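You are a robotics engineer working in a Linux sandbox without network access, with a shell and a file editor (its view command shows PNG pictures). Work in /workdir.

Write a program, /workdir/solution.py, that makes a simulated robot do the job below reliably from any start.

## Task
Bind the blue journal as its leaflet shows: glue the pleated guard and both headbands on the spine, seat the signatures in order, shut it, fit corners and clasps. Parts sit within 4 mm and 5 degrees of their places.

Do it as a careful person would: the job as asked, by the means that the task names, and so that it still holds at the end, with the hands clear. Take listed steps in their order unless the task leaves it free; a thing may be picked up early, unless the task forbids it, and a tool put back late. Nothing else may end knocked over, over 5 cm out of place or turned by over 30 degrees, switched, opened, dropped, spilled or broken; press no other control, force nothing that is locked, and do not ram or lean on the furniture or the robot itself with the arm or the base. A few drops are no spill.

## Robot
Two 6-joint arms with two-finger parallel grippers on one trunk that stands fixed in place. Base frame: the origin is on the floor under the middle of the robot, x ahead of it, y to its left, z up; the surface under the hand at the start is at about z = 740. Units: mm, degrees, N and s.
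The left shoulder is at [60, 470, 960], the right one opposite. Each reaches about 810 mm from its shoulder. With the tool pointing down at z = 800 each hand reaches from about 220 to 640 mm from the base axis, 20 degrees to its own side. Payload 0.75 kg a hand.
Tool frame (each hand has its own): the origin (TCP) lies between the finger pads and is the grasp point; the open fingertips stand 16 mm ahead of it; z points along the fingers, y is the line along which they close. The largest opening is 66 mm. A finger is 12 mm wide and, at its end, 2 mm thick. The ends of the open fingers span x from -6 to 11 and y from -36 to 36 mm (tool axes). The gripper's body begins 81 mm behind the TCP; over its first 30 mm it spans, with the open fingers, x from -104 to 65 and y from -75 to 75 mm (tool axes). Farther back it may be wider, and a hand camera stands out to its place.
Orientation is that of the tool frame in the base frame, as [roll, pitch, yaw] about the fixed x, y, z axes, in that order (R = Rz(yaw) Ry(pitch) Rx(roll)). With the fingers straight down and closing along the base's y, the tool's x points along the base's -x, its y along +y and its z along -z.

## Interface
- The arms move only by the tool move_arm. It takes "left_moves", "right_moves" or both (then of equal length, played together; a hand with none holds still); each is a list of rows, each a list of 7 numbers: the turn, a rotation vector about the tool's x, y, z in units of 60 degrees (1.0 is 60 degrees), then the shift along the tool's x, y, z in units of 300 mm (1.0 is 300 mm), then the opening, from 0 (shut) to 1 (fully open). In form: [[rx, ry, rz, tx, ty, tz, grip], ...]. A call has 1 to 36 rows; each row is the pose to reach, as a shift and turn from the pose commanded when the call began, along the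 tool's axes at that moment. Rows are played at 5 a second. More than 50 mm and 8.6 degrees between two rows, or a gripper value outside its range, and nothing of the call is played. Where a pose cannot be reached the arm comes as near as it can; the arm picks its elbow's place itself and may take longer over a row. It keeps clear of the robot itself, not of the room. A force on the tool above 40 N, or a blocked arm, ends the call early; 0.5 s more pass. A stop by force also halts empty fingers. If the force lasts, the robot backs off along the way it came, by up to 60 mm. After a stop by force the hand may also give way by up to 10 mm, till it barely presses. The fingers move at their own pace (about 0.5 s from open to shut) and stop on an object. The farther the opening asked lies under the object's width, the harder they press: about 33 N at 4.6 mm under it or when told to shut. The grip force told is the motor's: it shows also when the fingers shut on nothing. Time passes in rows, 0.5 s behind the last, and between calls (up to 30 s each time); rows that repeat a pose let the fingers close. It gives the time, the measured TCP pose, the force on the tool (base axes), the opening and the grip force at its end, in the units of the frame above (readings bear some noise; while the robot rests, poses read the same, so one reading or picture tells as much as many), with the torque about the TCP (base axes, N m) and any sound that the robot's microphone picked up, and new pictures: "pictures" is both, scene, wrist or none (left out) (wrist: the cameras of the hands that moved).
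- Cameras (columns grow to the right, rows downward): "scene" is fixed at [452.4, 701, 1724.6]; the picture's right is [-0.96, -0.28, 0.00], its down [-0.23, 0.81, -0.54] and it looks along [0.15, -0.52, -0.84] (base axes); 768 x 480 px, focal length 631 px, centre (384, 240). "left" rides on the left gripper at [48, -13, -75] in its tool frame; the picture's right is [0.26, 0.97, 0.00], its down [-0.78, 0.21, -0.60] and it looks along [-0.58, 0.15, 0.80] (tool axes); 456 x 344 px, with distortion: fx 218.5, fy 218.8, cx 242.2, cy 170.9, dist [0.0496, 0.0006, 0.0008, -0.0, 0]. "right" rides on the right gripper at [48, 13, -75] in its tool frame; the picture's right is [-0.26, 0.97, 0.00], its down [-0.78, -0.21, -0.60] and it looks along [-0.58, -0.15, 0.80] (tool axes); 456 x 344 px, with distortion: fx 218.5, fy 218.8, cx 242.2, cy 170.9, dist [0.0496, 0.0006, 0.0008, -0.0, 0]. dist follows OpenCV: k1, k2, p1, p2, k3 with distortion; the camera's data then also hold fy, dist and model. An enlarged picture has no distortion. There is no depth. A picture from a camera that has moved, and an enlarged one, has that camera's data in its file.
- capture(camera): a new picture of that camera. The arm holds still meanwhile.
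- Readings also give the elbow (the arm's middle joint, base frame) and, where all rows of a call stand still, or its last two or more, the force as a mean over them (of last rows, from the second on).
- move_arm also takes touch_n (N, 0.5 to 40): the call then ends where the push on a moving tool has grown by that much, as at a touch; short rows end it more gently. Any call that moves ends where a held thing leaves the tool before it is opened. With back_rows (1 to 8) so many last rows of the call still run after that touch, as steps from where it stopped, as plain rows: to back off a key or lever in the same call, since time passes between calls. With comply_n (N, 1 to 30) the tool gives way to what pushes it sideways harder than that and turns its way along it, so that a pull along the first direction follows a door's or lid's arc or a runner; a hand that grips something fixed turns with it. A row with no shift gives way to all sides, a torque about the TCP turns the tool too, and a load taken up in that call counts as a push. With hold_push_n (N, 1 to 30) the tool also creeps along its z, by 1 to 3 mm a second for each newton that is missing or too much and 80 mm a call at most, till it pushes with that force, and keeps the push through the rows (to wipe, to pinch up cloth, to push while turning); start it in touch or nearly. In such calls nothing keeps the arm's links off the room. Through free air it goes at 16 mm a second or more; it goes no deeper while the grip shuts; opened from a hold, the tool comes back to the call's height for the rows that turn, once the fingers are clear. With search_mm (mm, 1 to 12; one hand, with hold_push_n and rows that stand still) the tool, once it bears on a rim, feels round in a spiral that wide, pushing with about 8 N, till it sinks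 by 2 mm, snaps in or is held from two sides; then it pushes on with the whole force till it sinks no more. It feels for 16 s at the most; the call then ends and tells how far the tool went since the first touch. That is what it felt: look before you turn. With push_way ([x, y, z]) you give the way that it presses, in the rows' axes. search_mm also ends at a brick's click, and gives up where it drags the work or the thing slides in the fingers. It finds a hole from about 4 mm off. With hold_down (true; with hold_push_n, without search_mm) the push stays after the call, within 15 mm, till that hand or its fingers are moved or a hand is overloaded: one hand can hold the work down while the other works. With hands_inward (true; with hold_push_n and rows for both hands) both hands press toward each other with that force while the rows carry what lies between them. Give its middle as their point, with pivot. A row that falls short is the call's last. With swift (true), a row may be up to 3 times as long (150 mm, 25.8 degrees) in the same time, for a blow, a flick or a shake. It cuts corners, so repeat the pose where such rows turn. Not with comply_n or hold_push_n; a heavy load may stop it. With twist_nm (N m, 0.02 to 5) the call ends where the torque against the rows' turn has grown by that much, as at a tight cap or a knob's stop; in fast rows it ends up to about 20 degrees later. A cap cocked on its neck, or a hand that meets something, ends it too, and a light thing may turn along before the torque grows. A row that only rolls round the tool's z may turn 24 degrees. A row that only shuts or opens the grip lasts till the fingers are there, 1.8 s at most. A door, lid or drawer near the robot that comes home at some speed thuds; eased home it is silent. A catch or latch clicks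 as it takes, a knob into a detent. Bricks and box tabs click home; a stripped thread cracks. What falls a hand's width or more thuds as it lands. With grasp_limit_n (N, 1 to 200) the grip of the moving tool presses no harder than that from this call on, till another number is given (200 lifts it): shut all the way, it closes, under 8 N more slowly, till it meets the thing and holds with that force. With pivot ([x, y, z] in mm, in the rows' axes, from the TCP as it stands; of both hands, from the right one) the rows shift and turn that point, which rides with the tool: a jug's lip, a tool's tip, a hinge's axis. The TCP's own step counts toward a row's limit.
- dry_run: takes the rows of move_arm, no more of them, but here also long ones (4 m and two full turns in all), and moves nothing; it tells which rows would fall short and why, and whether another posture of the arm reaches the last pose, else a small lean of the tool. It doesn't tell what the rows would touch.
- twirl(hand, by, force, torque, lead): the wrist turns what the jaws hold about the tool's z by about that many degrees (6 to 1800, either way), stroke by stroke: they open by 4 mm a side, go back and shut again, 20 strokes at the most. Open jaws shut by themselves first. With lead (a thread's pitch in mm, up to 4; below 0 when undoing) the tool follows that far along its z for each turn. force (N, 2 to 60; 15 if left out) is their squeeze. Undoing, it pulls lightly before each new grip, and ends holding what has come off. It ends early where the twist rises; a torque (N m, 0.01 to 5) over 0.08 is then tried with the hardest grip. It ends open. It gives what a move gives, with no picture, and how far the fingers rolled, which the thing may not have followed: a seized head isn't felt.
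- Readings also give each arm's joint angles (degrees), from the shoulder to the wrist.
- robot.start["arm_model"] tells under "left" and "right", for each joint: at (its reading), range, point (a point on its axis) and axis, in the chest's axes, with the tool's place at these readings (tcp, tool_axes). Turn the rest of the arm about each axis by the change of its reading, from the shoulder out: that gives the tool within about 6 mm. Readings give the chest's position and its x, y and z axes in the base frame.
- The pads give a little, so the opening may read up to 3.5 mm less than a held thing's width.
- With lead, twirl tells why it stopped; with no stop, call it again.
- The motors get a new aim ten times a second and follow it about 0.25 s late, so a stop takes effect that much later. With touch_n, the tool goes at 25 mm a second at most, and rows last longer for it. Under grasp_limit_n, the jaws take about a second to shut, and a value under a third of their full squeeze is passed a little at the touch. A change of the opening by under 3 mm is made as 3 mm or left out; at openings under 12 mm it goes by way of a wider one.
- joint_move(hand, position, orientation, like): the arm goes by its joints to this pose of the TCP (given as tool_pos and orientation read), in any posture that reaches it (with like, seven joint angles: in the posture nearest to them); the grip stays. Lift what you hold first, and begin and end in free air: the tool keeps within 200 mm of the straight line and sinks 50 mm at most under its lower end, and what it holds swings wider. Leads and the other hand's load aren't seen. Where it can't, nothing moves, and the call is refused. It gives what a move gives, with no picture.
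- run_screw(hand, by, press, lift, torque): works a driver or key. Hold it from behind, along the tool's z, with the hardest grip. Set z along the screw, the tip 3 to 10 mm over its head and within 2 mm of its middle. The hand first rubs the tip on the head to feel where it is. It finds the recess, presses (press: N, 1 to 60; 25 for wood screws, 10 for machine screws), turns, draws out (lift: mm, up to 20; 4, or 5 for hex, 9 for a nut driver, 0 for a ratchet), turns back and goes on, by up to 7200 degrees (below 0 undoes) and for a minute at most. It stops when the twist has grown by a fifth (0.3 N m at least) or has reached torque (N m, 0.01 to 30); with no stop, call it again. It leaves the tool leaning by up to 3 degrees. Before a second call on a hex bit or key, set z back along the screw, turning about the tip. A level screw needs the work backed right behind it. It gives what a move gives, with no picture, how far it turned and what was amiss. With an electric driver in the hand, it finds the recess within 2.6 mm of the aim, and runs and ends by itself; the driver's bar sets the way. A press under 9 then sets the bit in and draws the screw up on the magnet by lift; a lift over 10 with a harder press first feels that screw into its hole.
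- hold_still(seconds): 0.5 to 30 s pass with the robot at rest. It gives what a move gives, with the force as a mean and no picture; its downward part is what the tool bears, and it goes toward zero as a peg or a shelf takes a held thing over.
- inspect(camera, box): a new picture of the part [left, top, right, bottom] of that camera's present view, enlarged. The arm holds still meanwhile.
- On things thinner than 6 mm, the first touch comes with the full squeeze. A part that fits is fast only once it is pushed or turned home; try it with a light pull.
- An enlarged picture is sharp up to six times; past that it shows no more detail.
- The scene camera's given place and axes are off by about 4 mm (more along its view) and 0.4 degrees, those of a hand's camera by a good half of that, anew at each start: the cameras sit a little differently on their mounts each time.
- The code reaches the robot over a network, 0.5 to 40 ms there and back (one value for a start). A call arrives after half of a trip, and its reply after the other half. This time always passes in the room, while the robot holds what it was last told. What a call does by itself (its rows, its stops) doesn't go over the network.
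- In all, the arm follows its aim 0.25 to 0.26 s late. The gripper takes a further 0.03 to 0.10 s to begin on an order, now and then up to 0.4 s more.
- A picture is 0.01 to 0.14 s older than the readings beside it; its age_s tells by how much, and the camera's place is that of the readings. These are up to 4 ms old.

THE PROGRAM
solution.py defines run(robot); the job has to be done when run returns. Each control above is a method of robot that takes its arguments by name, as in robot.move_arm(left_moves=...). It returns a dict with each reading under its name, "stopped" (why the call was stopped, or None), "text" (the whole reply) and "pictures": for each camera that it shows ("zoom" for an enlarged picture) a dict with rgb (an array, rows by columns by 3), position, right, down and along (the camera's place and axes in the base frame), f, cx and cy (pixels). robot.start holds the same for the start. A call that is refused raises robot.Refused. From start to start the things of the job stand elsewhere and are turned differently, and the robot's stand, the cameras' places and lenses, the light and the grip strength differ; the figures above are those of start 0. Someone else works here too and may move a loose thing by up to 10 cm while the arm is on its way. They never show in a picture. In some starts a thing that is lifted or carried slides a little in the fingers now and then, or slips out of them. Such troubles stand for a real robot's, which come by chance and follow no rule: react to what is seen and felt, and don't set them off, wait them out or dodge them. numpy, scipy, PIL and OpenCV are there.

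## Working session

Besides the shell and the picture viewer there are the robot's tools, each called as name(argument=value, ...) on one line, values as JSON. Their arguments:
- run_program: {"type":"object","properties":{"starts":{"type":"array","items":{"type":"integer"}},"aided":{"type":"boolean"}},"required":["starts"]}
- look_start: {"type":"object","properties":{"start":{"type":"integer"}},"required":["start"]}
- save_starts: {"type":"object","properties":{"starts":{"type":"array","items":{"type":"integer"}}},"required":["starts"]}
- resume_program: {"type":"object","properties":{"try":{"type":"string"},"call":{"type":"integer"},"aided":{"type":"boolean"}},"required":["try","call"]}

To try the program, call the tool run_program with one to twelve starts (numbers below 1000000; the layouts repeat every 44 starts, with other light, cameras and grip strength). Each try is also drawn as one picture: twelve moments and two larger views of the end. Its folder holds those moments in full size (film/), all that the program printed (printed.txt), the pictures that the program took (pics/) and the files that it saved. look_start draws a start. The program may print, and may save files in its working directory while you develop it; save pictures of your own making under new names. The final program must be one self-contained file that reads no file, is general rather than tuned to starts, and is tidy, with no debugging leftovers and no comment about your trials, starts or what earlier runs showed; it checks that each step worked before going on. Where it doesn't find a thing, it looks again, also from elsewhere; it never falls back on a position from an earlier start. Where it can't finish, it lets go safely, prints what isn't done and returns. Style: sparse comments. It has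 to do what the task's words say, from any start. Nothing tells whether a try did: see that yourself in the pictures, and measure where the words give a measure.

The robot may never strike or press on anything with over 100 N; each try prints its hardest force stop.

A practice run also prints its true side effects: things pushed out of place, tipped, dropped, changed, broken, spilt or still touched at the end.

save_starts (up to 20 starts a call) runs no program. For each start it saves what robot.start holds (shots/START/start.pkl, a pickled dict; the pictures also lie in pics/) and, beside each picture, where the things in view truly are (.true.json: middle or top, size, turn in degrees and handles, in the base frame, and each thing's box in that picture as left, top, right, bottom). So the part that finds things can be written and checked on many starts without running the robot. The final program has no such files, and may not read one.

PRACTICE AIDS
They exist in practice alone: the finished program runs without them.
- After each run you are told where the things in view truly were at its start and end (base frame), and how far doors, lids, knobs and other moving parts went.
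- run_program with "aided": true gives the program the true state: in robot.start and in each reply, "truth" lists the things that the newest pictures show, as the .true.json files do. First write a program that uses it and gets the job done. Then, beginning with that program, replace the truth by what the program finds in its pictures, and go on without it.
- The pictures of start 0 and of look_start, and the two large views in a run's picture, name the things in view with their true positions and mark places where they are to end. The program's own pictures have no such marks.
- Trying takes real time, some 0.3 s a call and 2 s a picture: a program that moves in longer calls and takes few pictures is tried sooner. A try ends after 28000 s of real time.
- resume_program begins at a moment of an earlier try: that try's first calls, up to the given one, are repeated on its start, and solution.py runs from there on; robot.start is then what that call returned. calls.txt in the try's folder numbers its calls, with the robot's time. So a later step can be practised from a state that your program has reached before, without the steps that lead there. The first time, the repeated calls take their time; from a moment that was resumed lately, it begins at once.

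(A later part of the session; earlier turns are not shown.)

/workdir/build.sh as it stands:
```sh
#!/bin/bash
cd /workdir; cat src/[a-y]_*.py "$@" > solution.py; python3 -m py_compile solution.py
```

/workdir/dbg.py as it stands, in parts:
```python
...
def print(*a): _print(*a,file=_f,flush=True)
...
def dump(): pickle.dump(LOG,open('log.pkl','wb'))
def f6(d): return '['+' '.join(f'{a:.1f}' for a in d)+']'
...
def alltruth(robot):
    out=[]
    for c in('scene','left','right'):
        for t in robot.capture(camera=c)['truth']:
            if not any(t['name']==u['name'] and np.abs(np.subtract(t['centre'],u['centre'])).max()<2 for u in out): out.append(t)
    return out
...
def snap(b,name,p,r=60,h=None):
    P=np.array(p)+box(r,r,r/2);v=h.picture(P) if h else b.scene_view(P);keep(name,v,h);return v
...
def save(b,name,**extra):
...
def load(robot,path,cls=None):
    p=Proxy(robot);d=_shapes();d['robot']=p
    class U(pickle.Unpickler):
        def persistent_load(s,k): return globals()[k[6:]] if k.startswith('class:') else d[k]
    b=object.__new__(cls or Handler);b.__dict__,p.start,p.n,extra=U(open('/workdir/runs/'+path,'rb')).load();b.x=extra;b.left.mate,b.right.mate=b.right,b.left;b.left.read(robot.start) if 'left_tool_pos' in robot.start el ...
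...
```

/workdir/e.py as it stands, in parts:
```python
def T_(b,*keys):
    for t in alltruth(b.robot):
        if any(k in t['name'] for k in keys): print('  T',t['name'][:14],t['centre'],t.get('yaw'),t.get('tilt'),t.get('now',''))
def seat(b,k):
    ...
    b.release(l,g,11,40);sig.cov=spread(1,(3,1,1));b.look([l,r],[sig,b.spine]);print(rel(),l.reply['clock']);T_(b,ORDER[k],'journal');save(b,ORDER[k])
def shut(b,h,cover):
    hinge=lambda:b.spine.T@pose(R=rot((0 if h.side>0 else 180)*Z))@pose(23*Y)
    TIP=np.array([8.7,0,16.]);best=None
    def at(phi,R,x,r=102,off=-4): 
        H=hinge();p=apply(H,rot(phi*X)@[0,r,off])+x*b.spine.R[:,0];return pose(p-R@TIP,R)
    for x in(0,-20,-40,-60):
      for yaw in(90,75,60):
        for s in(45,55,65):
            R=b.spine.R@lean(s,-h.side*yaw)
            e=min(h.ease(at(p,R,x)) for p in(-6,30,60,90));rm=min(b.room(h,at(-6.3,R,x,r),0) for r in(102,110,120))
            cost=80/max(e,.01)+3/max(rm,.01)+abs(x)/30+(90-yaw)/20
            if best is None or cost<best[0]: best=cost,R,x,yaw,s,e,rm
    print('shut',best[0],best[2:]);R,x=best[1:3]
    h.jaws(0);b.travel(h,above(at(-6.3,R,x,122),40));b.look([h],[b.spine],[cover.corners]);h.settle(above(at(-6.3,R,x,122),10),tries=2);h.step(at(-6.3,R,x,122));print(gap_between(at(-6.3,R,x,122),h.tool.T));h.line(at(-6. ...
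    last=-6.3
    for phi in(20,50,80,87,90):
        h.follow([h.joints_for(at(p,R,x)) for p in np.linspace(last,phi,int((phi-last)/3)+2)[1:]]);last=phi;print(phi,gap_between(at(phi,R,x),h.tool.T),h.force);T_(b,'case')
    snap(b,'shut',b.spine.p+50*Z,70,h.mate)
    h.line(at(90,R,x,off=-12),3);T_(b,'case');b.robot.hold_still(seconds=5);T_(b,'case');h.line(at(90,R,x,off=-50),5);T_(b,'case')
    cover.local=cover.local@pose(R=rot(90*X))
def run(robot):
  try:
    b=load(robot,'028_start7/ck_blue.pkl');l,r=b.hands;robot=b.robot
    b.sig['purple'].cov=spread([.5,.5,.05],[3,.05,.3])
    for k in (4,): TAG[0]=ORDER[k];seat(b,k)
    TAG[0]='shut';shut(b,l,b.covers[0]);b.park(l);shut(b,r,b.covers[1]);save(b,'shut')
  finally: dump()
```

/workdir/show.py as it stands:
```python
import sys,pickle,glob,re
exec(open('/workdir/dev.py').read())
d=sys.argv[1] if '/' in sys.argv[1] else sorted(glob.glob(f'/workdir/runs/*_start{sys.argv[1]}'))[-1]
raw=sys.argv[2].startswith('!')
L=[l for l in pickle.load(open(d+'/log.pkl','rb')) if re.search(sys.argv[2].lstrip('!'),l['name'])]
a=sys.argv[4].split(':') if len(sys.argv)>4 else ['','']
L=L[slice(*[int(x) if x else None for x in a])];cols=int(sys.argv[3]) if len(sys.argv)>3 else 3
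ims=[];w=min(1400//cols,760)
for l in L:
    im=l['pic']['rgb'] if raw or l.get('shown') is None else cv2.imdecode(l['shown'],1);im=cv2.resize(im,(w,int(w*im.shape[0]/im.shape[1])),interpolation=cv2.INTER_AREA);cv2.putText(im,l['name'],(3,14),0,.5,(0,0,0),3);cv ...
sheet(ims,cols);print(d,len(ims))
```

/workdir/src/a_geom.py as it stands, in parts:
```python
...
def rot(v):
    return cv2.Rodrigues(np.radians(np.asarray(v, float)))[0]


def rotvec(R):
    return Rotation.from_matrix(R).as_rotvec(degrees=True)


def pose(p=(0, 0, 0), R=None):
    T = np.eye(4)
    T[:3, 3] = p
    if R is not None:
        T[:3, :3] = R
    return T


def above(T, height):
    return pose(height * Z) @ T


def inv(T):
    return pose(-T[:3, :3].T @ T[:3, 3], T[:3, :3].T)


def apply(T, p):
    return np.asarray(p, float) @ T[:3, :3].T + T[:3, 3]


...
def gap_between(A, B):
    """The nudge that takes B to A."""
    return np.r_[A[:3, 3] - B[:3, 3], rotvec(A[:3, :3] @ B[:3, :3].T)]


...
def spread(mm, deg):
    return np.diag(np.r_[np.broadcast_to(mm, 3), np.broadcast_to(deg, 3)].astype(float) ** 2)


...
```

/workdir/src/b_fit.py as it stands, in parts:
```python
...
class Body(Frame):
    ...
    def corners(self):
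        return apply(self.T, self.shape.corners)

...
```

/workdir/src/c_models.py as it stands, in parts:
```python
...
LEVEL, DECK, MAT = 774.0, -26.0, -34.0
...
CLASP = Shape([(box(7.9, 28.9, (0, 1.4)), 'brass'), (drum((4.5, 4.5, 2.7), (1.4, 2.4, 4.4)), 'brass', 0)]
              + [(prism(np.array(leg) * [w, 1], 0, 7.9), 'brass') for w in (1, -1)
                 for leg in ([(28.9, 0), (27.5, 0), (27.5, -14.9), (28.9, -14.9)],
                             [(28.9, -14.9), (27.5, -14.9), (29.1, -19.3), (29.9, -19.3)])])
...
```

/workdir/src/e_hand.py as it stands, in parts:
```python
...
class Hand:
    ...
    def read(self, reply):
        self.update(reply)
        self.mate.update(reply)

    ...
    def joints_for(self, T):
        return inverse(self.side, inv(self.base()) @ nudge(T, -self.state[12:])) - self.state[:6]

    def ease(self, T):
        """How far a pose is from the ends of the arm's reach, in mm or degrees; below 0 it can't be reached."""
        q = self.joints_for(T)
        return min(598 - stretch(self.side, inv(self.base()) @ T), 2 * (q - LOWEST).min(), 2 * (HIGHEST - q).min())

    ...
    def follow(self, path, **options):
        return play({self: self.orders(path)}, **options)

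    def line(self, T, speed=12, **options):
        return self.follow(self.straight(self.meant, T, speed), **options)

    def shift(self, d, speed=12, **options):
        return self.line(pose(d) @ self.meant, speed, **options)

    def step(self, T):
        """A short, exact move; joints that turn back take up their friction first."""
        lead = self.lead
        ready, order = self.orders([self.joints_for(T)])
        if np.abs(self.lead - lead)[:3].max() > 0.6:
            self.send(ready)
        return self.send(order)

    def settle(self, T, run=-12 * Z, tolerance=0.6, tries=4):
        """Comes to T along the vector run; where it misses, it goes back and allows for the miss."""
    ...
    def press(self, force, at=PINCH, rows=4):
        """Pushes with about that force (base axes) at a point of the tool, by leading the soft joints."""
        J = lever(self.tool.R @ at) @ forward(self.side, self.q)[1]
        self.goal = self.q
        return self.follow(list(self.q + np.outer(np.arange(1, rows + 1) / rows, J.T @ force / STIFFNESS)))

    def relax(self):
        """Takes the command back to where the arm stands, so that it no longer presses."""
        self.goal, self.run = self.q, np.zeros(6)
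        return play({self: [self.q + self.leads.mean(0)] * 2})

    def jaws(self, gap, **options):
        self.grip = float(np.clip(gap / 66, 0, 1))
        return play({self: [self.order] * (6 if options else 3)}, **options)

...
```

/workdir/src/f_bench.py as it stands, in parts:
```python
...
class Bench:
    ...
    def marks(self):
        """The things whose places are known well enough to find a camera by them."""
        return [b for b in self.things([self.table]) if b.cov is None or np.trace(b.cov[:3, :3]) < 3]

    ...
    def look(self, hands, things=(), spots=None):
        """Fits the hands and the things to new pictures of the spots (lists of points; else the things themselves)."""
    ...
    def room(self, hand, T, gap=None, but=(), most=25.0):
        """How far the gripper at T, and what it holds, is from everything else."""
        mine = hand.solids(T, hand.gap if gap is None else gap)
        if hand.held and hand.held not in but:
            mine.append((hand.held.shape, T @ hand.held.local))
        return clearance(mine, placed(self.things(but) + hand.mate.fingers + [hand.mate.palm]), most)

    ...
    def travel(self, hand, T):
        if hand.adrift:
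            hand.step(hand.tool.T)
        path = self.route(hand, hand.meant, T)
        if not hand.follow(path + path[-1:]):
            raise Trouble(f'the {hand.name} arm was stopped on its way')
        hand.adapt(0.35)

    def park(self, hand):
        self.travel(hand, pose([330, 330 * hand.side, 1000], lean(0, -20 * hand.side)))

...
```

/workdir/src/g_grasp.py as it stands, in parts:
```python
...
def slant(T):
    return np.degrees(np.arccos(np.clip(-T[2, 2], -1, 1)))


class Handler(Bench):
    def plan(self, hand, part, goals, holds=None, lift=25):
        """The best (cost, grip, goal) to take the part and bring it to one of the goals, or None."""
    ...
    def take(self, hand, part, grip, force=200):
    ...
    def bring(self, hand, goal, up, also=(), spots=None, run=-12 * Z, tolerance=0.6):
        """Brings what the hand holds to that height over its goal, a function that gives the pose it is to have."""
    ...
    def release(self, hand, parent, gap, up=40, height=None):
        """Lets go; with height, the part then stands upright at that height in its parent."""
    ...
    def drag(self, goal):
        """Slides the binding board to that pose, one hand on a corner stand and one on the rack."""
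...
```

```bash
cd /workdir
python3 - <<'E'
s=open('e.py').read()
s=s[:s.index('def shut')]+'''def shut(b,h,cover):
    hinge=lambda:b.spine.T@pose(R=rot((0 if h.side>0 else 180)*Z))@pose(23*Y)
    def at(phi,way,back=0,under=0):
        x,yaw,slope,roll=way;H=hinge()
        R=rot(yaw*h.side*Z)@rot(slope*X)@np.array([[-1,0,0],[0,0,-1],[0,-1,0]]).T@rot(roll*Z)
        tip=np.array([3.85,33*np.sign(-R[2,1]),16])
        p=rot(phi*X)@[x*h.side,112,-4]+18*R[:,2] if phi<slope else rot(phi*X)@[x*h.side,94,-4]
        return H@pose(p-R@tip-back*R[:,2]-under*Z,R)
    best=None
    for way in product((0,-20,-50,20),(0,15),(35,40,45),(0,180)):
            e=min(h.ease(at(p,way)) for p in(0,30,60,90));rm=min(b.room(h,at(0,way,k,3),66) for k in(0,15,30))
            cost=80/max(e,.01)+3/max(rm,.01)+abs(way[0])/30+way[1]/20
            if best is None or cost<best[0]: best=cost,way,e,rm
    print('shut',best);way=best[1]
    h.jaws(66);b.travel(h,above(at(0,way,35,3),30));b.look([h],[b.spine],[cover.corners]);h.settle(at(0,way,30,3),tries=2);h.line(at(0,way,0,3),5);print(gap_between(at(0,way,0,3),h.tool.T),h.force)
    last=0
    for phi in(20,50,80,87,90):
        h.follow([h.joints_for(at(p,way)) for p in np.linspace(last,phi,int((phi-last)/3)+2)]);last=phi;print(phi,gap_between(at(phi,way),h.tool.T),h.force);T_(b,'case')
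    out=b.spine.R[:,1]*h.side
    h.shift(-2.5*out,1);T_(b,'case');h.shift(25*out,4);T_(b,'case');h.shift(30*Z)
    cover.local=cover.local@pose(R=rot(90*X));cover.cov=cover.play=spread(.01,(1,.01,.01))
def push_on(b,part,goal,up):
    l,r=b.hands
    cost,grip,g=b.plan(r,part,[b.spine.T@g for g in goal],lift=30);print(part.name,'cost',round(cost,1),'slant',slant(part.T@grip.pose).round(),slant(g@grip.pose).round(),'ease',round(r.ease(g@grip.pose)),grip.opening)
    g=inv(b.spine.T)@g;rel=lambda:f6(gap_between(inv(b.spine.T)@part.T,g))
    b.take(r,part,grip);print(' gap',r.gap,r.squeeze);r.shift(35*Z,5);print(r.force)
    T=b.bring(r,lambda:b.spine.T@g,up,also=b.covers)
    for u in(up-8,up-16,0): r.step(above(T,u));print('  step',u,rel(),r.force)
    T_(b,part.name)
    for f in(6,14,22): r.press(-f*Z);print('  pressed',rel(),r.force);T_(b,part.name);r.relax()
    snap(b,'on',part.middle,30,l)
    b.release(r,b.spine,grip.opening);b.look([r,l],[part,b.spine]);print(rel());T_(b,part.name,'case')
def run(robot):
  try:
    b=load(robot,'029_start7/ck_purple.pkl');l,r=b.hands;robot=b.robot
    TAG[0]='shut';shut(b,l,b.covers[0]);b.park(l);b.look([r],[b.spine,b.covers[0]]);shut(b,r,b.covers[1]);save(b,'shut')
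    TAG[0]='drag';b.drag(pose([440,-50,LEVEL]));save(b,'dragged')
    TAG[0]='clasp';push_on(b,b.clasps[0],[pose([32,0,112.3]),pose([32,0,112.3],rot(180*Z))],24);save(b,'clasp')
    TAG[0]='corner';push_on(b,b.corners[1],[pose([85,25,112])],28)
  finally: dump()
'''
s=s.replace("for t in alltruth(b.robot):\n        if any(k in t['name'] for k in keys):","for t in alltruth(b.robot):\n        if any(k in t['name'] for k in keys) and ('brass' not in t['name'] or t['centre'][2]>800):")
open('e.py','w').write(s)
E
./build.sh dbg.py e.py; python3 -c "
import numpy as np;R=np.array([[-1,0,0],[0,0,-1],[0,-1,0]]).T;print(np.linalg.det(R),R[:,2])"
```

```text
1.0 [ 0 -1  0]
```

resume_program(try="029_start7", call=668, aided=true)

```text
start 7: the program crashed; ended at 928 s after 194 calls; force stops 0; side effects: none; picture: runs/030_start7/film.png
truly, at the start (base frame, mm): pleated guard middle [527.0, -120.0, 757.0], turned -88.0 degrees; striped headband middle [575.0, -311.0, 756.0], turned 160.0 degrees; striped headband middle [530.0, -205.0, 756.0], turned -174.0 degrees; red tabbed signature middle [492.0, 339.0, 800.0], turned -90.0 degrees; yellow tabbed signature middle [492.0, 263.0, 800.0], turned -90.0 degrees; green tabbed signature middle [492.0, 415.0, 800.0], turned -90.0 degrees; blue tabbed signature middle [492.0, 301.0, 800.0], turned -90.0 degrees; purple tabbed signature middle [492.0, 377.0, 800.0], turned -90.0 degrees; brass corner middle [442.0, -220.0, 776.0], turned -90.0 degrees; brass corner middle [373.0, -220.0, 776.0], turned 90.0 degrees; brass corner middle [442.0, -280.0, 776.0], turned -90.0 degrees; brass corner middle [373.0, -280.0, 776.0], turned 90.0 degrees; brass clasp middle [407.0, -135.0, 760.0], turned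 -86.0 degrees; brass clasp middle [357.0, -135.0, 760.0], turned -95.0 degrees; case front board middle [502.0, 144.0, 772.0], turned to -0.0 degrees (shut 90.0, open 0.0); blue journal case middle [502.0, 65.0, 772.0], turned -90.0 degrees
truly, at the end (base frame, mm): pleated guard middle [439.0, -50.0, 784.0], turned -90.0 degrees; striped headband middle [522.0, -49.0, 782.0], turned 91.0 degrees; red tabbed signature middle [440.0, -38.0, 831.0], turned -90.0 degrees; yellow tabbed signature middle [440.0, -45.0, 831.0], turned -90.0 degrees; green tabbed signature middle [439.0, -54.0, 830.0], turned -90.0 degrees; blue tabbed signature middle [440.0, -60.0, 830.0], turned -90.0 degrees; purple tabbed signature middle [439.0, -68.0, 830.0], turned -90.0 degrees; brass corner middle [380.0, -334.0, 776.0], turned -90.0 degrees; brass corner middle [311.0, -334.0, 776.0], turned 90.0 degrees; brass corner middle [380.0, -394.0, 776.0], turned -90.0 degrees; brass corner middle [311.0, -394.0, 776.0], turned 90.0 degrees; brass clasp middle [465.0, -51.0, 879.0], turned 89.0 degrees; brass clasp middle [296.0, -249.0, 760.0], turned -95.0 degrees; case back board middle [440.0, -75.0, 830.0], turned to 88.9 degrees (shut 90.0, open 0.0); case front board middle [440.0, -25.0, 830.0], turned to 91.3 degrees (shut 90.0, open 0.0); binding board middle [420.0, -49.0, 767.0], turned -90.0 degrees
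truly, parts that move: case front board turns from 90 (shut) to 0 (open) degrees: -0 at the start, -0 to 92 on the way, 91.3 at the end; case back board turns from 90 (shut) to 0 (open) degrees: 0 at the start, 0 to 91.9 on the way, 88.9 at the end
Traceback (most recent call last):
  File "solution.py", line 1327, in run
    TAG[0]='corner';push_on(b,b.corners[1],[pose([85,25,112])],28)
                    ~~~~~~~^^^^^^^^^^^^^^^^^^^^^^^^^^^^^^^^^^^^^^^
  File "solution.py", line 1312, in push_on
    cost,grip,g=b.plan(r,part,[b.spine.T@g for g in goal],lift=30);print(part.name,'cost',round(cost,1),'slant',slant(part.T@grip.pose).round(),slant(g@grip.pose).round(),'ease',round(r.ease(g@grip.pose)),grip.opening)
    ^^^^^^^^^^^
TypeError: cannot unpack non-iterable NoneType object
```

```bash
cd /workdir && ./lg 7 . 200 | grep -v "idle\|take\|bring\|436.0"
```

```text
shut (np.float64(2.5376384603108812), (0, 0, 40, 0), np.float64(56.447810117576424), np.float64(2.677614819961933))
  look1 shut 0.76 | tool [0.5 -0.8 -0.5 0.0 -0.2 -0.1] | case 0.76 [0.0 -0.5 0.0 0.0 -0.0 -0.0]
[ 0.34 -0.28  0.62  0.05  0.    0.13] [-3.9  2.2  2.3]
20 [-1.42 -0.74 -2.18 -0.04  0.21  0.03] [-0.1  0.  -4.7]
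  T case front boa [446.0, 104.0, 791.0] None None 20.1
  T blue journal c [446.0, 28.0, 772.0] -90.0 0 
50 [ 0.68 -1.01 -1.82  0.03 -0.12  0.2 ] [ 0.3  0.5 -3.9]
  T case front boa [446.0, 88.0, 816.0] None None 50.7
  T blue journal c [446.0, 28.0, 772.0] -90.0 0 
80 [ 0.09 -0.9   1.71 -0.03 -0.06  0.26] [-4.7  3.8  1.3]
  T case front boa [446.0, 62.0, 829.0] None None 80.0
  T blue journal c [446.0, 28.0, 772.0] -90.0 0 
87 [ 0.05 -0.83  1.49 -0.12 -0.08  0.45] [-5.   4.1  1. ]
  T case front boa [446.0, 56.0, 830.0] None None 87.1
  T blue journal c [446.0, 28.0, 772.0] -90.0 0 
90 [ 0.37 -0.96  1.51 -0.08 -0.15  0.39] [-4.8  4.3  0.7]
  T case front boa [446.0, 53.0, 830.0] None None 90.0
  T blue journal c [446.0, 28.0, 772.0] -90.0 0 
  T case front boa [446.0, 51.0, 830.0] None None 91.7
  T blue journal c [446.0, 28.0, 772.0] -90.0 0 
  T case front boa [446.0, 51.0, 830.0] None None 91.7
  T blue journal c [446.0, 28.0, 772.0] -90.0 0 
  look4 shut 0.75 | tool [-0.2 -0.1 0.2 -0.0 -0.1 0.0] | case 0.75 [0.3 0.4 -0.0 0.0 0.0 0.0] | front board 0.89 [0.0 -0.0 -0.0 1.9 0.0 0.0]
shut (np.float64(2.7103502290738426), (0, 0, 35, 180), np.float64(48.63768674328861), np.float64(2.8154866286667932))
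  look6 shut 0.73 | tool [0.3 0.3 0.9 0.0 0.2 -0.0] | case 0.73 [-0.1 -0.1 -0.0 0.0 -0.0 -0.1]
[-0.29 -0.22  0.45  0.22  0.23 -0.06] [-3.8 -2.8  3.4]
20 [ 0.07  0.89  4.24  0.32 -0.3   0.06] [-0.3  0.  -4.3]
  T case back boar [446.0, -49.0, 788.0] None None 16.8
  T blue journal c [446.0, 28.0, 772.0] -90.0 0 
50 [ 0.37  1.68  5.82  0.73 -0.43  0.17] [ 1.6 -1.1 -4.8]
  T case back boar [446.0, -35.0, 814.0] None None 47.1
  T case front boa [446.0, 51.0, 830.0] None None 91.7
80 [ 0.75  0.72  1.37  0.37 -0.08  0.21] [-5.3 -4.2  1.2]
  T case back boar [446.0, -7.0, 829.0] None None 79.8
  T case front boa [446.0, 51.0, 830.0] None None 91.7
87 [ 0.72  0.88  1.8   0.57 -0.15  0.22] [-5.3 -4.5  1.7]
  T case back boar [446.0, 0.0, 830.0] None None 86.8
  T case front boa [446.0, 51.0, 830.0] None None 91.7
90 [-0.36  0.58  2.21  0.27 -0.02  0.23] [-4.6 -4.1  1.4]
  T case back boar [446.0, 3.0, 830.0] None None 90.1
  T case front boa [446.0, 51.0, 830.0] None None 91.7
  T case back boar [446.0, 4.0, 830.0] None None 91.6
  T case front boa [446.0, 51.0, 830.0] None None 91.7
  T case back boar [446.0, 5.0, 830.0] None None 91.9
  T case front boa [446.0, 51.0, 830.0] None None 91.7
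CHECKPOINT shut call 752
  look7 drag 0.68 | tool [-0.3 1.2 -0.2 0.1 0.0 -0.0]
  look9 drag 0.81 | tool [0.2 0.8 -0.0 -0.1 0.1 -0.1]
  look10 drag 0.77 | tool [0.1 -0.5 -0.1 0.1 -0.0 0.0]
  look12 drag 0.73 | tool [0.1 -0.3 0.5 0.4 -0.0 -0.1]
CHECKPOINT dragged call 786
clasp cost 5.3 slant 20.0 20.0 ease 54 66
  look14 clasp 0.78 | tool [0.0 0.3 -0.6 0.1 0.2 -0.0] | clasp 0.77 [0.1 -0.3 0.0 -0.0 -0.0 -0.0]
  look16 clasp 0.83 | tool [0.2 -0.1 -0.1 -0.0 0.2 0.0] | clasp 0.86 [0.3 0.1 0.0 0.0 0.0 0.0]
 gap 57.7 33.2
[ 1.1 -0.1 -4.3]
  loc 17 right 0.53 [-1.9 -2.0 4.0 -0.2 -0.2 -0.0]
  look20 clasp 0.63 | tool [-1.2 -1.9 0.5 0.5 -0.2 0.1] | tool [-0.5 -2.1 0.6 0.2 -0.3 0.1] | clasp 0.65 [0.3 -0.1 0.6 0.3 1.2 0.8] | case 0.61 [-0.3 0.4 -0.0 -0.0 0.0 0.3] | front board 0.81 [0.0 -0.
  loc 21 right 0.56 [-0.8 0.1 -0.2 -0.2 -0.1 0.1]
  look24 clasp 0.57 | tool [-0.2 -0.2 -0.5 -0.2 0.1 -0.1] | tool [-0.5 0.4 0.4 -0.0 0.0 0.0] | clasp 0.62 [-0.0 0.0 0.1 0.3 -0.1 0.1] | case 0.54 [-0.0 0.2 -0.0 0.0 -0.0 -0.1] | front board 0.75 [0.0 
  step 16 [0.3 0.7 18.9 0.3 -0.4 0.1] [0.4 1.4 0.5]
  step 8 [-0.0 -0.1 11.3 0.2 -0.3 0.1] [-0.4  1.4  1.9]
  step 0 [0.2 0.4 3.2 0.2 -0.3 0.1] [0.5 0.1 1.9]
  T brass clasp [472.0, -46.0, 883.0] 91.0 1 
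  pressed [-3.5 -0.5 -0.8 0.5 1.0 -0.7] [ 0.9 -0.3  8.1]
  T brass clasp [468.0, -47.0, 879.0] 90.0 1 
  pressed [-3.7 -5.2 -1.2 1.5 3.2 -1.8] [ 1.4 -2.7 16.5]
  T brass clasp [468.0, -52.0, 879.0] 89.0 2 
  pressed [-5.1 -7.6 -2.2 3.2 6.0 -3.2] [10.1  6.  26.4]
  T brass clasp [466.0, -55.0, 879.0] 88.0 2 
  loc 26 right 0.49 [0.1 4.5 -11.6 1.0 -0.4 -0.0]
  look31 clasp 0.47 | tool [-0.9 3.8 -13.3 1.2 -0.9 -0.5] | tool [0.5 0.7 -1.8 -0.0 0.1 0.0] | clasp 0.54 [1.1 4.2 -1.4 -3.6 -5.7 1.9] | case 0.46 [-1.5 -1.1 0.1 -0.0 0.0 -0.3]
[-4.6 -3.9 -2.4 -0.3 0.4 -1.7]
  T brass clasp [465.0, -51.0, 879.0] 89.0 0 
  T case back boar [440.0, -75.0, 830.0] None None 88.9
  T case front boa [440.0, -25.0, 830.0] None None 91.3
  T blue journal c [440.0, -49.0, 772.0] -90.0 0 
CHECKPOINT clasp call 862
```

```bash
cd /workdir
python3 show.py 7 '^(2[1-5]|26|28):' 3
```

```text
/workdir/runs/030_start7 7
```

View /workdir/v/m.png

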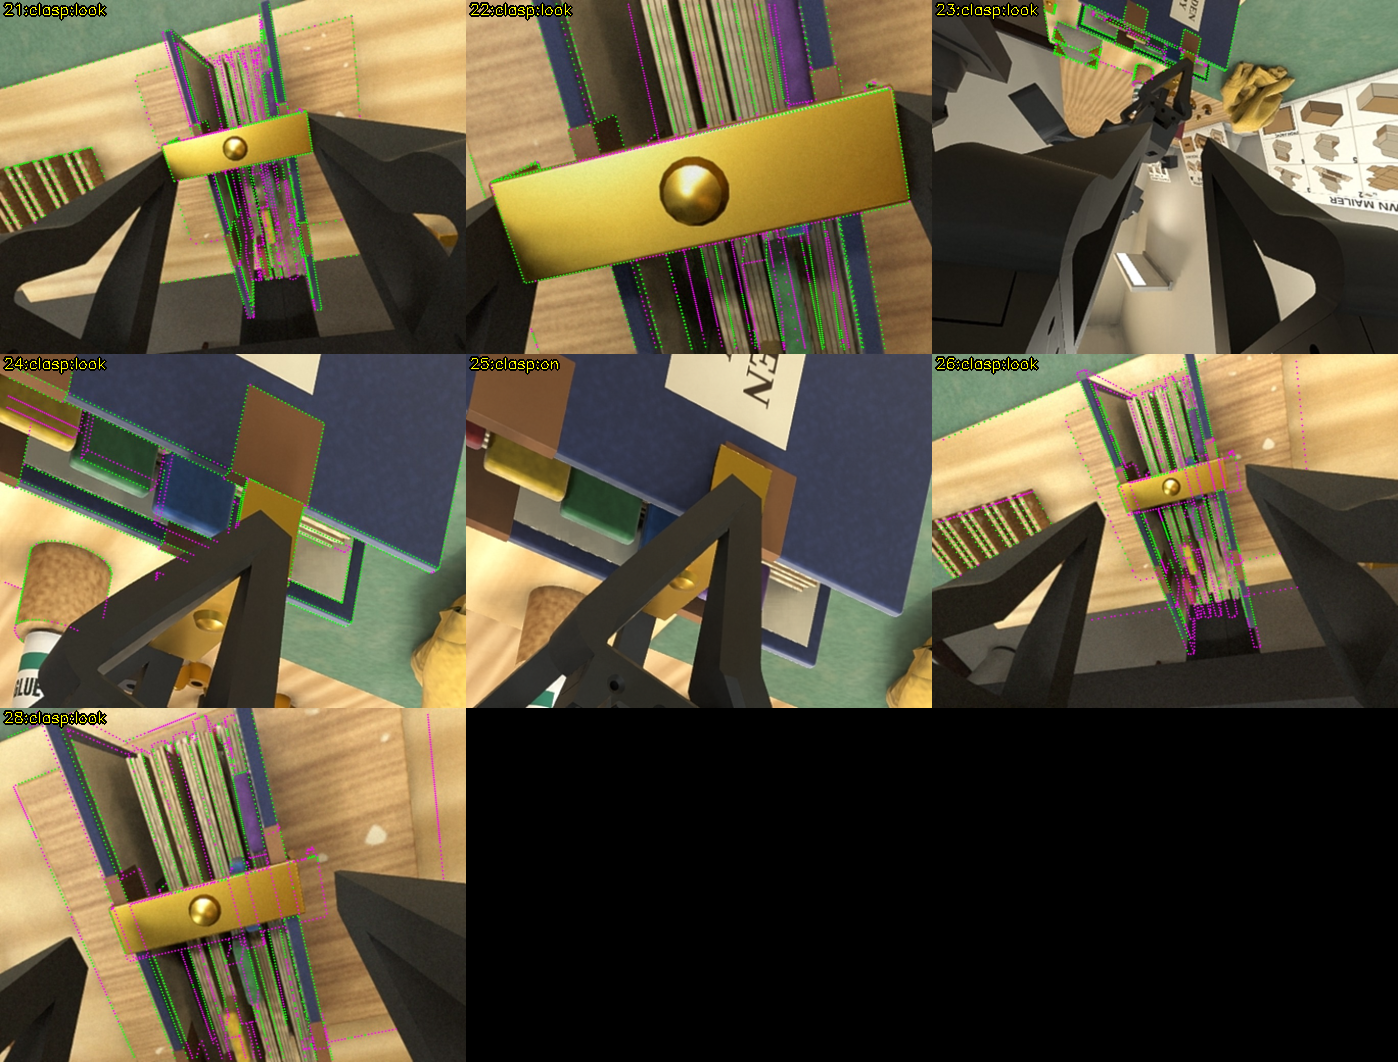

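```bash
cd /workdir && python3 - <<'E'
s=open('e.py').read()
s=s[:s.index('def push_on')]+'''def push_on(b,part,goals,up,forces=()):
    l,r=b.hands
    cost,grip,g=b.plan(r,part,[g() for g in goals],lift=30);print(part.name,'cost',round(cost,1),'slant',slant(part.T@grip.pose).round(),slant(g@grip.pose).round(),'ease',round(r.ease(g@grip.pose)),grip.opening)
    g=min(goals,key=lambda f:np.abs(f()-g).sum());rel=lambda:f6(gap_between(part.T,g()))
    b.take(r,part,grip);print(' gap',r.gap,r.squeeze);r.shift(35*Z,5);print(r.force)
    T=b.bring(r,g,up,also=b.covers)
    r.step(above(T,up-9));print('  step',rel(),r.force)
    r.line(above(T,-4),3,touch_n=4);print('  touch',rel(),r.force)
    T_(b,part.name)
    for f in forces: r.press(-f*Z);print('  pressed',rel(),r.force);T_(b,part.name);r.relax()
    snap(b,'on',part.middle,30,l)
    b.release(r,b.spine,grip.opening);b.look([r,l],[part,b.spine]+b.covers);print(rel());T_(b,part.name,'case')
def run(robot):
  try:
    b=load(robot,'030_start7/ck_dragged.pkl');l,r=b.hands;robot=b.robot
    for s in b.sig.values(): s.cov=spread(3,3)
    for c in b.covers: c.local=c.local@pose(R=rot((91.8-rotvec(c.local[:3,:3]@rot((0 if c is b.covers[0] else 180)*Z))[0]*(1 if c is b.covers[0] else -1))*X))
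    mid=lambda x:pose(np.mean([apply(c.T,[0,112.3,-2]) for c in b.covers],0)+x*b.spine.R[:,0],b.spine.R)
    for c,x in zip(b.clasps,(32,-32)):
        TAG[0]='clasp';push_on(b,c,[lambda a=a:mid(x)@pose(R=rot(a*Z)) for a in(0,180)],24)
    save(b,'clasps')
    TAG[0]='corner'
    push_on(b,b.corners[1],[lambda:b.covers[0].T@pose([85,112,-2],rot(-90*X))],28,(5,12))
    push_on(b,b.corners[0],[lambda:b.covers[0].T@pose([-85,112,-2],rot(-90*X)@rot(180*Z))],28)
    save(b,'two')
  finally: dump()
'''
open('e.py','w').write(s)
E
./build.sh dbg.py e.py
```

```text
(no output)
```

resume_program(try="030_start7", call=786, aided=true)

```text
start 7: the program ran to its end; ended at 1072 s after 236 calls; force stops 0; side effects: none; picture: runs/031_start7/film.png
truly, at the start (base frame, mm): pleated guard middle [527.0, -120.0, 757.0], turned -88.0 degrees; striped headband middle [575.0, -311.0, 756.0], turned 160.0 degrees; striped headband middle [530.0, -205.0, 756.0], turned -174.0 degrees; red tabbed signature middle [492.0, 339.0, 800.0], turned -90.0 degrees; yellow tabbed signature middle [492.0, 263.0, 800.0], turned -90.0 degrees; green tabbed signature middle [492.0, 415.0, 800.0], turned -90.0 degrees; blue tabbed signature middle [492.0, 301.0, 800.0], turned -90.0 degrees; purple tabbed signature middle [492.0, 377.0, 800.0], turned -90.0 degrees; brass corner middle [442.0, -220.0, 776.0], turned -90.0 degrees; brass corner middle [373.0, -220.0, 776.0], turned 90.0 degrees; brass corner middle [442.0, -280.0, 776.0], turned -90.0 degrees; brass corner middle [373.0, -280.0, 776.0], turned 90.0 degrees; brass clasp middle [407.0, -135.0, 760.0], turned -86.0 degrees; brass clasp middle [357.0, -135.0, 760.0], turned -95.0 degrees; case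 front board middle [502.0, 144.0, 772.0], turned to -0.0 degrees (shut 90.0, open 0.0); blue journal case middle [502.0, 65.0, 772.0], turned -90.0 degrees
truly, at the end (base frame, mm): pleated guard middle [438.0, -51.0, 784.0], turned -90.0 degrees; striped headband middle [357.0, -48.0, 782.0], turned -90.0 degrees; red tabbed signature middle [439.0, -40.0, 831.0], turned -90.0 degrees; yellow tabbed signature middle [439.0, -47.0, 831.0], turned -90.0 degrees; green tabbed signature middle [438.0, -54.0, 830.0], turned -90.0 degrees; blue tabbed signature middle [439.0, -60.0, 830.0], turned -90.0 degrees; purple tabbed signature middle [438.0, -67.0, 830.0], turned -90.0 degrees; brass corner middle [514.0, -27.0, 874.0], turned -92.0 degrees; brass corner middle [363.0, -27.0, 874.0], turned 91.0 degrees; brass corner middle [380.0, -394.0, 776.0], turned -90.0 degrees; brass corner middle [311.0, -394.0, 776.0], turned 90.0 degrees; brass clasp middle [471.0, -49.0, 879.0], turned 91.0 degrees; brass clasp middle [407.0, -50.0, 879.0], turned 90.0 degrees; case front board middle [438.0, -26.0, 830.0], turned to 91.1 degrees (shut 90.0, open 0.0); case back board middle [439.0, -74.0, 830.0], turned to 90.8 degrees (shut 90.0, open 0.0); blue journal case middle [439.0, -49.0, 772.0], turned -90.0 degrees
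truly, parts that move: case front board turns from 90 (shut) to 0 (open) degrees: -0 at the start, -0 to 92 on the way, 91.1 at the end; case back board turns from 90 (shut) to 0 (open) degrees: 0 at the start, 0 to 91.9 on the way, 90.8 at the end
```

```bash
cd /workdir && ./lg 7 . 260 | grep -v "idle\|take\|436.0"
```

```text
clasp cost 3.0 slant 20.0 20.0 ease 54 66
  look1 clasp 0.77 | tool [0.2 0.3 -0.7 0.2 0.2 0.0] | clasp 0.77 [-0.1 -0.1 0.0 -0.0 -0.0 0.1]
  look3 clasp 0.83 | tool [0.1 -0.3 -0.2 -0.1 0.1 -0.0] | clasp 0.86 [0.4 -0.2 0.0 -0.0 0.0 -0.1]
 gap 57.7 33.1
[-0.2  1.2 -4.1]
  look7 clasp 0.77 | tool [-1.6 0.4 0.7 -0.1 -0.3 0.0] | tool [-0.2 -0.1 0.8 0.1 -0.2 0.1] | clasp 0.65 [-0.6 -0.1 0.5 0.4 1.0 1.0] | case 0.81 [-0.1 -0.3 -0.0 -0.0 0.0 0.2] | front board 0.82 [-0.0 0.0 -0.0 -0.6 0.0 -0.0] | back board 0.84 [0.0 0.0 0.0 -0.2 0
  look11 clasp 0.72 | tool [0.1 -0.4 -0.0 -0.0 0.1 0.0] | tool [-0.5 0.1 -0.0 0.0 0.0 0.0] | clasp 0.59 [-0.0 0.0 0.0 0.2 0.3 0.1] | case 0.76 [0.1 -0.6 0.0 0.0 -0.0 -0.0] | front board 0.74 [-0.0 0.0 0.0 -0.3 -0.0 -0.0] | back board 0.80 [0.0 -0.0 -0.0 -0.2 0
  bring miss=[0.0 -0.3 -0.3 0.2 0.2 -0.1]
  step [0.4 0.2 15.6 -0.1 -0.2 0.2] [1.1 1.1 1.3]
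  touch [0.9 1.0 -0.4 0.2 -0.5 -0.0] [-1.4 -0.7  4.6]
  T brass clasp [473.0, -47.0, 879.0] 91.0 1 
  look22 clasp 0.75 | tool [-0.6 0.6 0.5 -0.3 -0.2 -0.0] | tool [-0.2 -0.4 -0.2 -0.0 -0.0 -0.0] | clasp 0.61 [-0.2 0.6 0.7 -0.5 0.2 0.1] | case 0.75 [-0.3 0.2 -0.0 0.0 0.0 -0.0] | front board 0.81 [-0.0 0.0 0.0 -0.8 0.0 -0.0] | back board 0.82 [0.0 -0.0 -0.0 -
[0.7 0.8 0.4 -0.2 -0.3 0.1]
  T brass clasp [473.0, -47.0, 879.0] 91.0 0 
  T case back boar [441.0, -72.0, 830.0] None None 91.6
  T case front boa [441.0, -24.0, 830.0] None None 90.9
clasp cost 2.3 slant 10.0 10.0 ease 63 66
  look24 clasp 0.82 | tool [0.4 0.1 -0.4 0.1 -0.0 -0.0] | clasp 0.84 [0.1 -0.1 -0.0 -0.0 0.0 0.1]
  look26 clasp 0.83 | tool [0.2 -0.1 -0.4 -0.1 -0.1 0.0] | clasp 0.84 [-0.0 -0.2 0.0 0.0 0.0 -0.0]
 gap 57.7 33.0
[-0.4 -0.4 -4.4]
  look30 clasp 0.8 | tool [-0.7 0.1 0.4 -0.0 -0.1 0.0] | tool [0.4 -0.4 0.3 0.0 0.0 -0.1] | clasp 0.76 [0.2 -0.2 0.5 -0.1 1.1 0.2] | case 0.81 [0.4 -0.3 -0.0 -0.0 -0.0 -0.0] | front board 0.83 [0.0 0.0 -0.0 0.1 -0.0 -0.0] | back board 0.85 [0.0 0.0 -0.0 0.0 -0
  look34 clasp 0.78 | tool [0.3 -0.3 -0.2 0.1 -0.0 0.1] | tool [0.1 -0.1 -0.0 -0.0 0.0 -0.0] | clasp 0.74 [-0.1 -0.0 0.1 0.0 0.6 -0.0] | case 0.80 [0.1 0.0 -0.0 -0.0 -0.0 -0.1] | front board 0.79 [-0.0 0.0 -0.0 0.0 -0.0 -0.0] | back board 0.82 [0.0 0.0 -0.0 0.
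  bring miss=[-0.4 0.2 -0.2 -0.1 0.1 0.2]
  step [0.4 -0.1 14.7 0.1 -0.1 -0.1] [0.3 0.8 1.7]
  >> 879 move_arm stopped in row 8 (right hand): the force on the tool changed by as much as was asked; the commanded pose now lies on the row's line, as far along as the tool got
  touch [0.4 0.3 0.3 0.2 -0.2 0.0] [0.8 1.8 0.1]
  T brass clasp [473.0, -46.0, 879.0] 91.0 0 
  T brass clasp [409.0, -47.0, 879.0] 90.0 1 
  look45 clasp 0.76 | tool [-0.2 -0.6 0.2 0.1 0.2 -0.0] | tool [0.0 -0.7 -0.0 0.0 -0.1 0.0] | clasp 0.68 [0.0 -0.2 0.1 -0.3 -1.7 -0.0] | case 0.76 [0.1 -0.2 -0.0 -0.0 -0.0 0.1] | front board 0.81 [-0.0 0.1 -0.0 -0.1 0.0 -0.0] | back board 0.83 [0.0 -0.0 -0.0 0
[0.5 0.0 0.3 -0.2 -1.9 -0.0]
  T brass clasp [473.0, -46.0, 879.0] 91.0 0 
  T brass clasp [409.0, -47.0, 879.0] 90.0 0 
  T case front boa [441.0, -24.0, 830.0] None None 90.5
  T case back boar [441.0, -71.0, 830.0] None None 91.8
CHECKPOINT clasps call 898
corner cost 13.2 slant 40.0 40.0 ease 45 19.2
  look47 corner 0.76 | tool [0.2 -0.3 0.3 0.0 -0.1 -0.2] | corner 0.75 [0.4 0.1 -0.1 -0.9 -0.5 0.0]
  look49 corner 0.77 | tool [-0.1 -0.1 0.2 -0.2 0.1 0.0] | corner 0.77 [-0.2 -0.1 0.2 0.0 -0.5 -0.1]
 gap 6.6 32.8
[-0.9  0.9 -3.8]
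  look53 corner 0.79 | tool [-0.3 -0.7 0.3 -0.1 -0.1 -0.0] | tool [0.5 0.6 0.6 0.1 0.0 -0.0] | corner 0.72 [0.8 -0.2 0.4 -0.2 2.0 -0.0] | case 0.84 [-0.1 0.1 -0.0 -0.0 0.0 0.1] | front board 0.82 [-0.0 0.0 -0.0 -0.0 -0.0 -0.0] | back board 0.85 [-0.0 0.0 -0.0 
  look57 corner 0.78 | tool [0.1 -0.1 0.5 -0.1 -0.1 -0.0] | tool [-0.0 0.0 0.1 0.0 -0.0 -0.0] | corner 0.76 [-0.1 -0.0 0.1 -0.1 -0.1 -0.1] | case 0.80 [0.0 -0.1 -0.0 0.0 0.0 0.0] | front board 0.78 [-0.0 0.0 -0.0 0.1 0.0 -0.0] | back board 0.83 [0.0 0.0 0.0 0.
  bring miss=[0.1 0.2 1.1 0.0 -0.1 -0.1]
  step [0.6 -0.3 21.9 -0.1 -0.0 -0.1] [0.2 0.7 2. ]
  touch [1.3 0.0 -0.3 0.0 -0.2 -0.1] [-0.1  1.7  3.7]
  T brass corner [516.0, -25.0, 875.0] -89.0 3 
  pressed [1.3 -2.0 -0.7 1.1 0.8 -1.1] [ 2.7  1.2 11.3]
  T brass corner [515.0, -27.0, 874.0] -91.0 4 
  pressed [-0.5 -3.6 -1.7 4.0 4.0 -3.0] [ 8.2  5.5 17.5]
  T brass corner [513.0, -28.0, 875.0] -92.0 6 
  loc 59 right 0.7 [2.5 3.3 -1.0 -0.2 0.6 -0.0]
  look68 corner 0.72 | tool [0.9 1.8 0.3 -0.9 0.4 -0.0] | tool [0.3 0.9 -0.7 -0.0 -0.1 -0.1] | corner 0.58 [2.9 0.7 -0.0 1.7 -5.1 3.2] | case 0.72 [-2.3 -1.6 0.0 0.0 -0.0 -0.3] | front board 0.70 [0.0 0.0 0.0 0.2 0.0 -0.0] | back board 0.80 [-0.0 0.0 -0.0 0.0 
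[2.2 -3.2 -0.9 5.4 -1.1 0.3]
  T brass corner [514.0, -28.0, 874.0] -92.0 2 
  T case front boa [438.0, -26.0, 830.0] None None 92.0
  T case back boar [438.0, -74.0, 830.0] None None 90.5
  T blue journal c [438.0, -49.0, 772.0] -90.0 0 
corner cost 5.0 slant 5.0 5.0 ease 42 19.2
  look70 corner 0.81 | tool [-0.0 -0.0 -0.6 0.1 -0.1 -0.0] | corner 0.83 [-0.2 -0.2 0.1 0.4 3.3 -0.1]
  look72 corner 0.79 | tool [0.1 -0.1 -0.1 0.1 -0.0 -0.0] | corner 0.80 [0.1 0.1 0.4 -0.1 0.3 -0.2]
 gap 6.6 33.0
[ 0.4  0.4 -4.7]
  look76 corner 0.73 | tool [-0.2 0.9 -0.3 -0.4 -0.1 -0.2] | tool [-1.2 1.5 0.7 0.0 -0.1 0.0] | corner 0.70 [0.2 -0.1 0.0 -0.1 0.1 0.0] | case 0.73 [-0.4 0.7 -0.0 0.0 0.0 0.2] | front board 0.77 [0.0 0.0 -0.0 0.7 -0.0 -0.0] | back board 0.83 [0.0 0.0 -0.0 0.6 
  look80 corner 0.71 | tool [-0.6 0.7 -0.8 -0.3 -0.2 -0.0] | tool [0.3 0.2 -0.1 -0.0 0.0 0.0] | corner 0.72 [-0.2 -0.1 1.2 -0.1 -0.1 0.2] | case 0.70 [0.0 0.2 0.0 0.0 -0.0 -0.0] | front board 0.76 [0.0 0.0 -0.0 -0.2 -0.0 0.0] | back board 0.80 [0.0 0.0 -0.0 -0
  bring miss=[-0.3 0.1 -0.4 -0.1 -0.0 -0.2]
  step [-0.5 0.8 19.4 0.1 -0.1 0.2] [0.6 1.2 2.5]
  >> 1003 move_arm stopped in row 9 (right hand): the force on the tool changed by as much as was asked; the commanded pose now lies on the row's line, as far along as the tool got
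  touch [-1.8 0.3 -1.0 -0.0 0.2 0.2] [-2.8 -3.8 -0.5]
  T brass corner [514.0, -27.0, 874.0] -92.0 1 
  T brass corner [363.0, -27.0, 875.0] 91.0 4 
  loc 82 right 0.58 [0.1 -0.2 -0.7 0.0 0.1 0.0]
  look91 corner 0.7 | tool [-0.3 2.2 0.6 -0.6 -0.1 0.1] | tool [-0.3 -0.1 -0.4 -0.0 -0.0 -0.0] | corner 0.74 [0.4 0.6 1.2 -0.4 1.8 0.3] | case 0.70 [-0.4 0.5 0.0 0.0 0.0 -0.1] | front board 0.72 [0.0 0.0 -0.0 -0.8 -0.0 0.0] | back board 0.83 [0.1 0.0 0.0 -0.4 
[-1.4 -0.6 0.3 0.4 2.0 0.5]
  T brass corner [514.0, -27.0, 874.0] -92.0 1 
  T brass corner [363.0, -27.0, 874.0] 91.0 1 
  T case front boa [438.0, -26.0, 830.0] None None 91.1
  T case back boar [439.0, -74.0, 830.0] None None 90.8
  T blue journal c [439.0, -49.0, 772.0] -90.0 0 
CHECKPOINT two call 1022
```

```bash
cd /workdir
cp e.py e_old.py; cat t21.py; python3 t21.py
```

```text
import json,glob,numpy as np
for s in range(32):
    T={}
    th=[]
    for c in('scene','right','left'):
        for t in json.load(open(f'shots/{s}/pics/000_{c}.true.json'))['things']:
            if not any(t['name']==u['name'] and t['centre']==u['centre'] for u in th): th.append(t)
    b=[t for t in th if t['name']=='case back board'] or [t for t in th if 'front board' in t['name']]
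    c=np.array(b[0]['pivot'])+[0,23 if 'back' in b[0]['name'] else -23,0]
    o=[]
    for t in th:
        if 'yaw' not in t: continue
        p=np.array(t['centre'])-c;n=t['name']
        d=f"({p[0]:.0f},{p[1]:.0f},{p[2]:.0f} y{t['yaw']:.0f}"+(f" T{t['tilt']}" if t['tilt'] else '')+')'
        if 'guard' in n and (np.hypot(p[0]-25,p[1]+185)>2 or t['tilt']): o.append('G'+d)
        if 'headband' in n: o.append('h'+d)
        if 'clasp' in n and (min(np.hypot(p[0]-x,p[1]+200) for x in(-95,-145))>2 or t['tilt']): o.append('CLASP'+d)
        if 'corner' in n and (min(np.hypot(p[0]-x,p[1]-y) for x in(-61,-129) for y in(-285,-345))>2 or t['tilt']): o.append('CORNER'+d)
        if 'signature' in n and (abs(p[0]+10)>1 or t['tilt'] or dict(red=274,yellow=198,green=350,blue=236,purple=312)[n.split()[0]]!=round(p[1])): o.append(n[:3]+d)
        if 'journal' in n and (np.abs(p[:2]).max()>.5 or t['yaw']!=-90): o.append('CASE'+d)
    print(s,c[:2],' '.join(o))
0 [502.  65.] G(54,-179,-17 y-103) h(-51,-311,-18 y173) h(2,-361,-18 y102)
1 [502.  65.] h(-30,-401,-21 y83 T17) h(9,-400,-21 y-99 T18)
2 [502.  15.] G(-166,-76,-17 y-177 T21) h(128,-297,-20 y166 T22) h(8,-249,-18 y59)
3 [552.  15.] G(39,-179,-17 y102) h(-27,-378,-18 y-160) h(19,-260,-18 y-46)
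4 [502. 115.] h(-3,-300,-18 y135) h(32,-256,-18 y-148) CLASP(-157,-218,-18 y-27 T8)
5 [452. 115.] G(-158,63,-17 y-1) h(-7,-340,-18 y7) h(119,-308,-18 y67)
6 [452.  65.] h(96,-278,-18 y36) h(144,-295,-26 y102)
7 [502.  65.] h(73,-376,-18 y160) h(28,-270,-18 y-174)
8 [452. 115.] h(-21,-385,-18 y-143) h(116,-310,-18 y-4)
9 [452. 115.] h(142,-263,-30 y-126 T90) h(7,-319,-18 y90)
10 [452. 115.] h(-1,-274,-18 y-160) h(134,-305,-21 y25 T17)
11 [552. 115.] h(141,-311,-30 y122 T90) h(12,-329,-18 y137)
12 [452.  65.] h(36,-257,-18 y-76) h(1,-371,-18 y-116)
13 [452. 115.] h(-12,-320,-18 y-107) h(-83,-249,-18 y-173)
14 [452. 115.] h(-120,-368,-18 y-174) h(-33,-410,-30 y-33 T90)
15 [502. 115.] G(111,-175,-17 y87) h(78,-271,-18 y-108) h(41,-386,-18 y-112) CLASP(-44,-211,-14 y118)
16 [552. 115.] h(135,-271,-22 y-19 T16) h(136,-319,-22 y-31 T15)
17 [502.  15.] G(-140,-48,-17 y166) h(-158,-316,-18 y-161) h(125,-251,-19 y180 T27) CLASP(28,-193,-14 y164)
18 [552. 115.] h(138,-278,-22 y176 T14) h(39,-406,-30 y152 T90)
19 [452. 115.] h(1,-404,-30 y-166 T90) h(54,-263,-18 y163)
20 [502. 165.] h(-9,-250,-18 y-171) h(140,-318,-30 y64 T90)
21 [452. 115.] h(-176,-331,-22 y163 T15) h(-63,-372,-18 y-4)
22 [452. 165.] h(20,-255,-18 y-84) h(-11,-366,-18 y-176)
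23 [552.  65.] G(16,-179,-17 y104) h(-75,-373,-18 y21) h(-25,-383,-18 y99)
24 [552.  15.] h(133,-314,-21 y-175 T17) h(-30,-256,-18 y158)
25 [502.  65.] G(-177,-38,-20 y2 T13) h(-38,-375,-18 y-146) h(-13,-265,-18 y-9) CLASP(-13,-198,-14 y-102) CLASP(-101,-196,-14 y155)
26 [452. 115.] h(118,-277,-18 y-80) h(-11,-325,-18 y55) CLASP(-155,-217,-18 y135 T8)
27 [502. 115.] h(-13,-256,-18 y-107) h(16,-317,-18 y-97)
28 [552.  15.] G(128,-165,-18 y175 T16) h(148,-296,-26 y-92) CLASP(-86,-203,-14 y104)
29 [452. 115.] h(-3,-330,-18 y102) h(-94,-315,-18 y-98)
30 [452. 115.] G(65,-166,-17 y-88) h(-56,-257,-18 y-23)
31 [502.  65.] h(-172,-396,-30 y-50 T90) h(-6,-399,-21 y98 T19)
```

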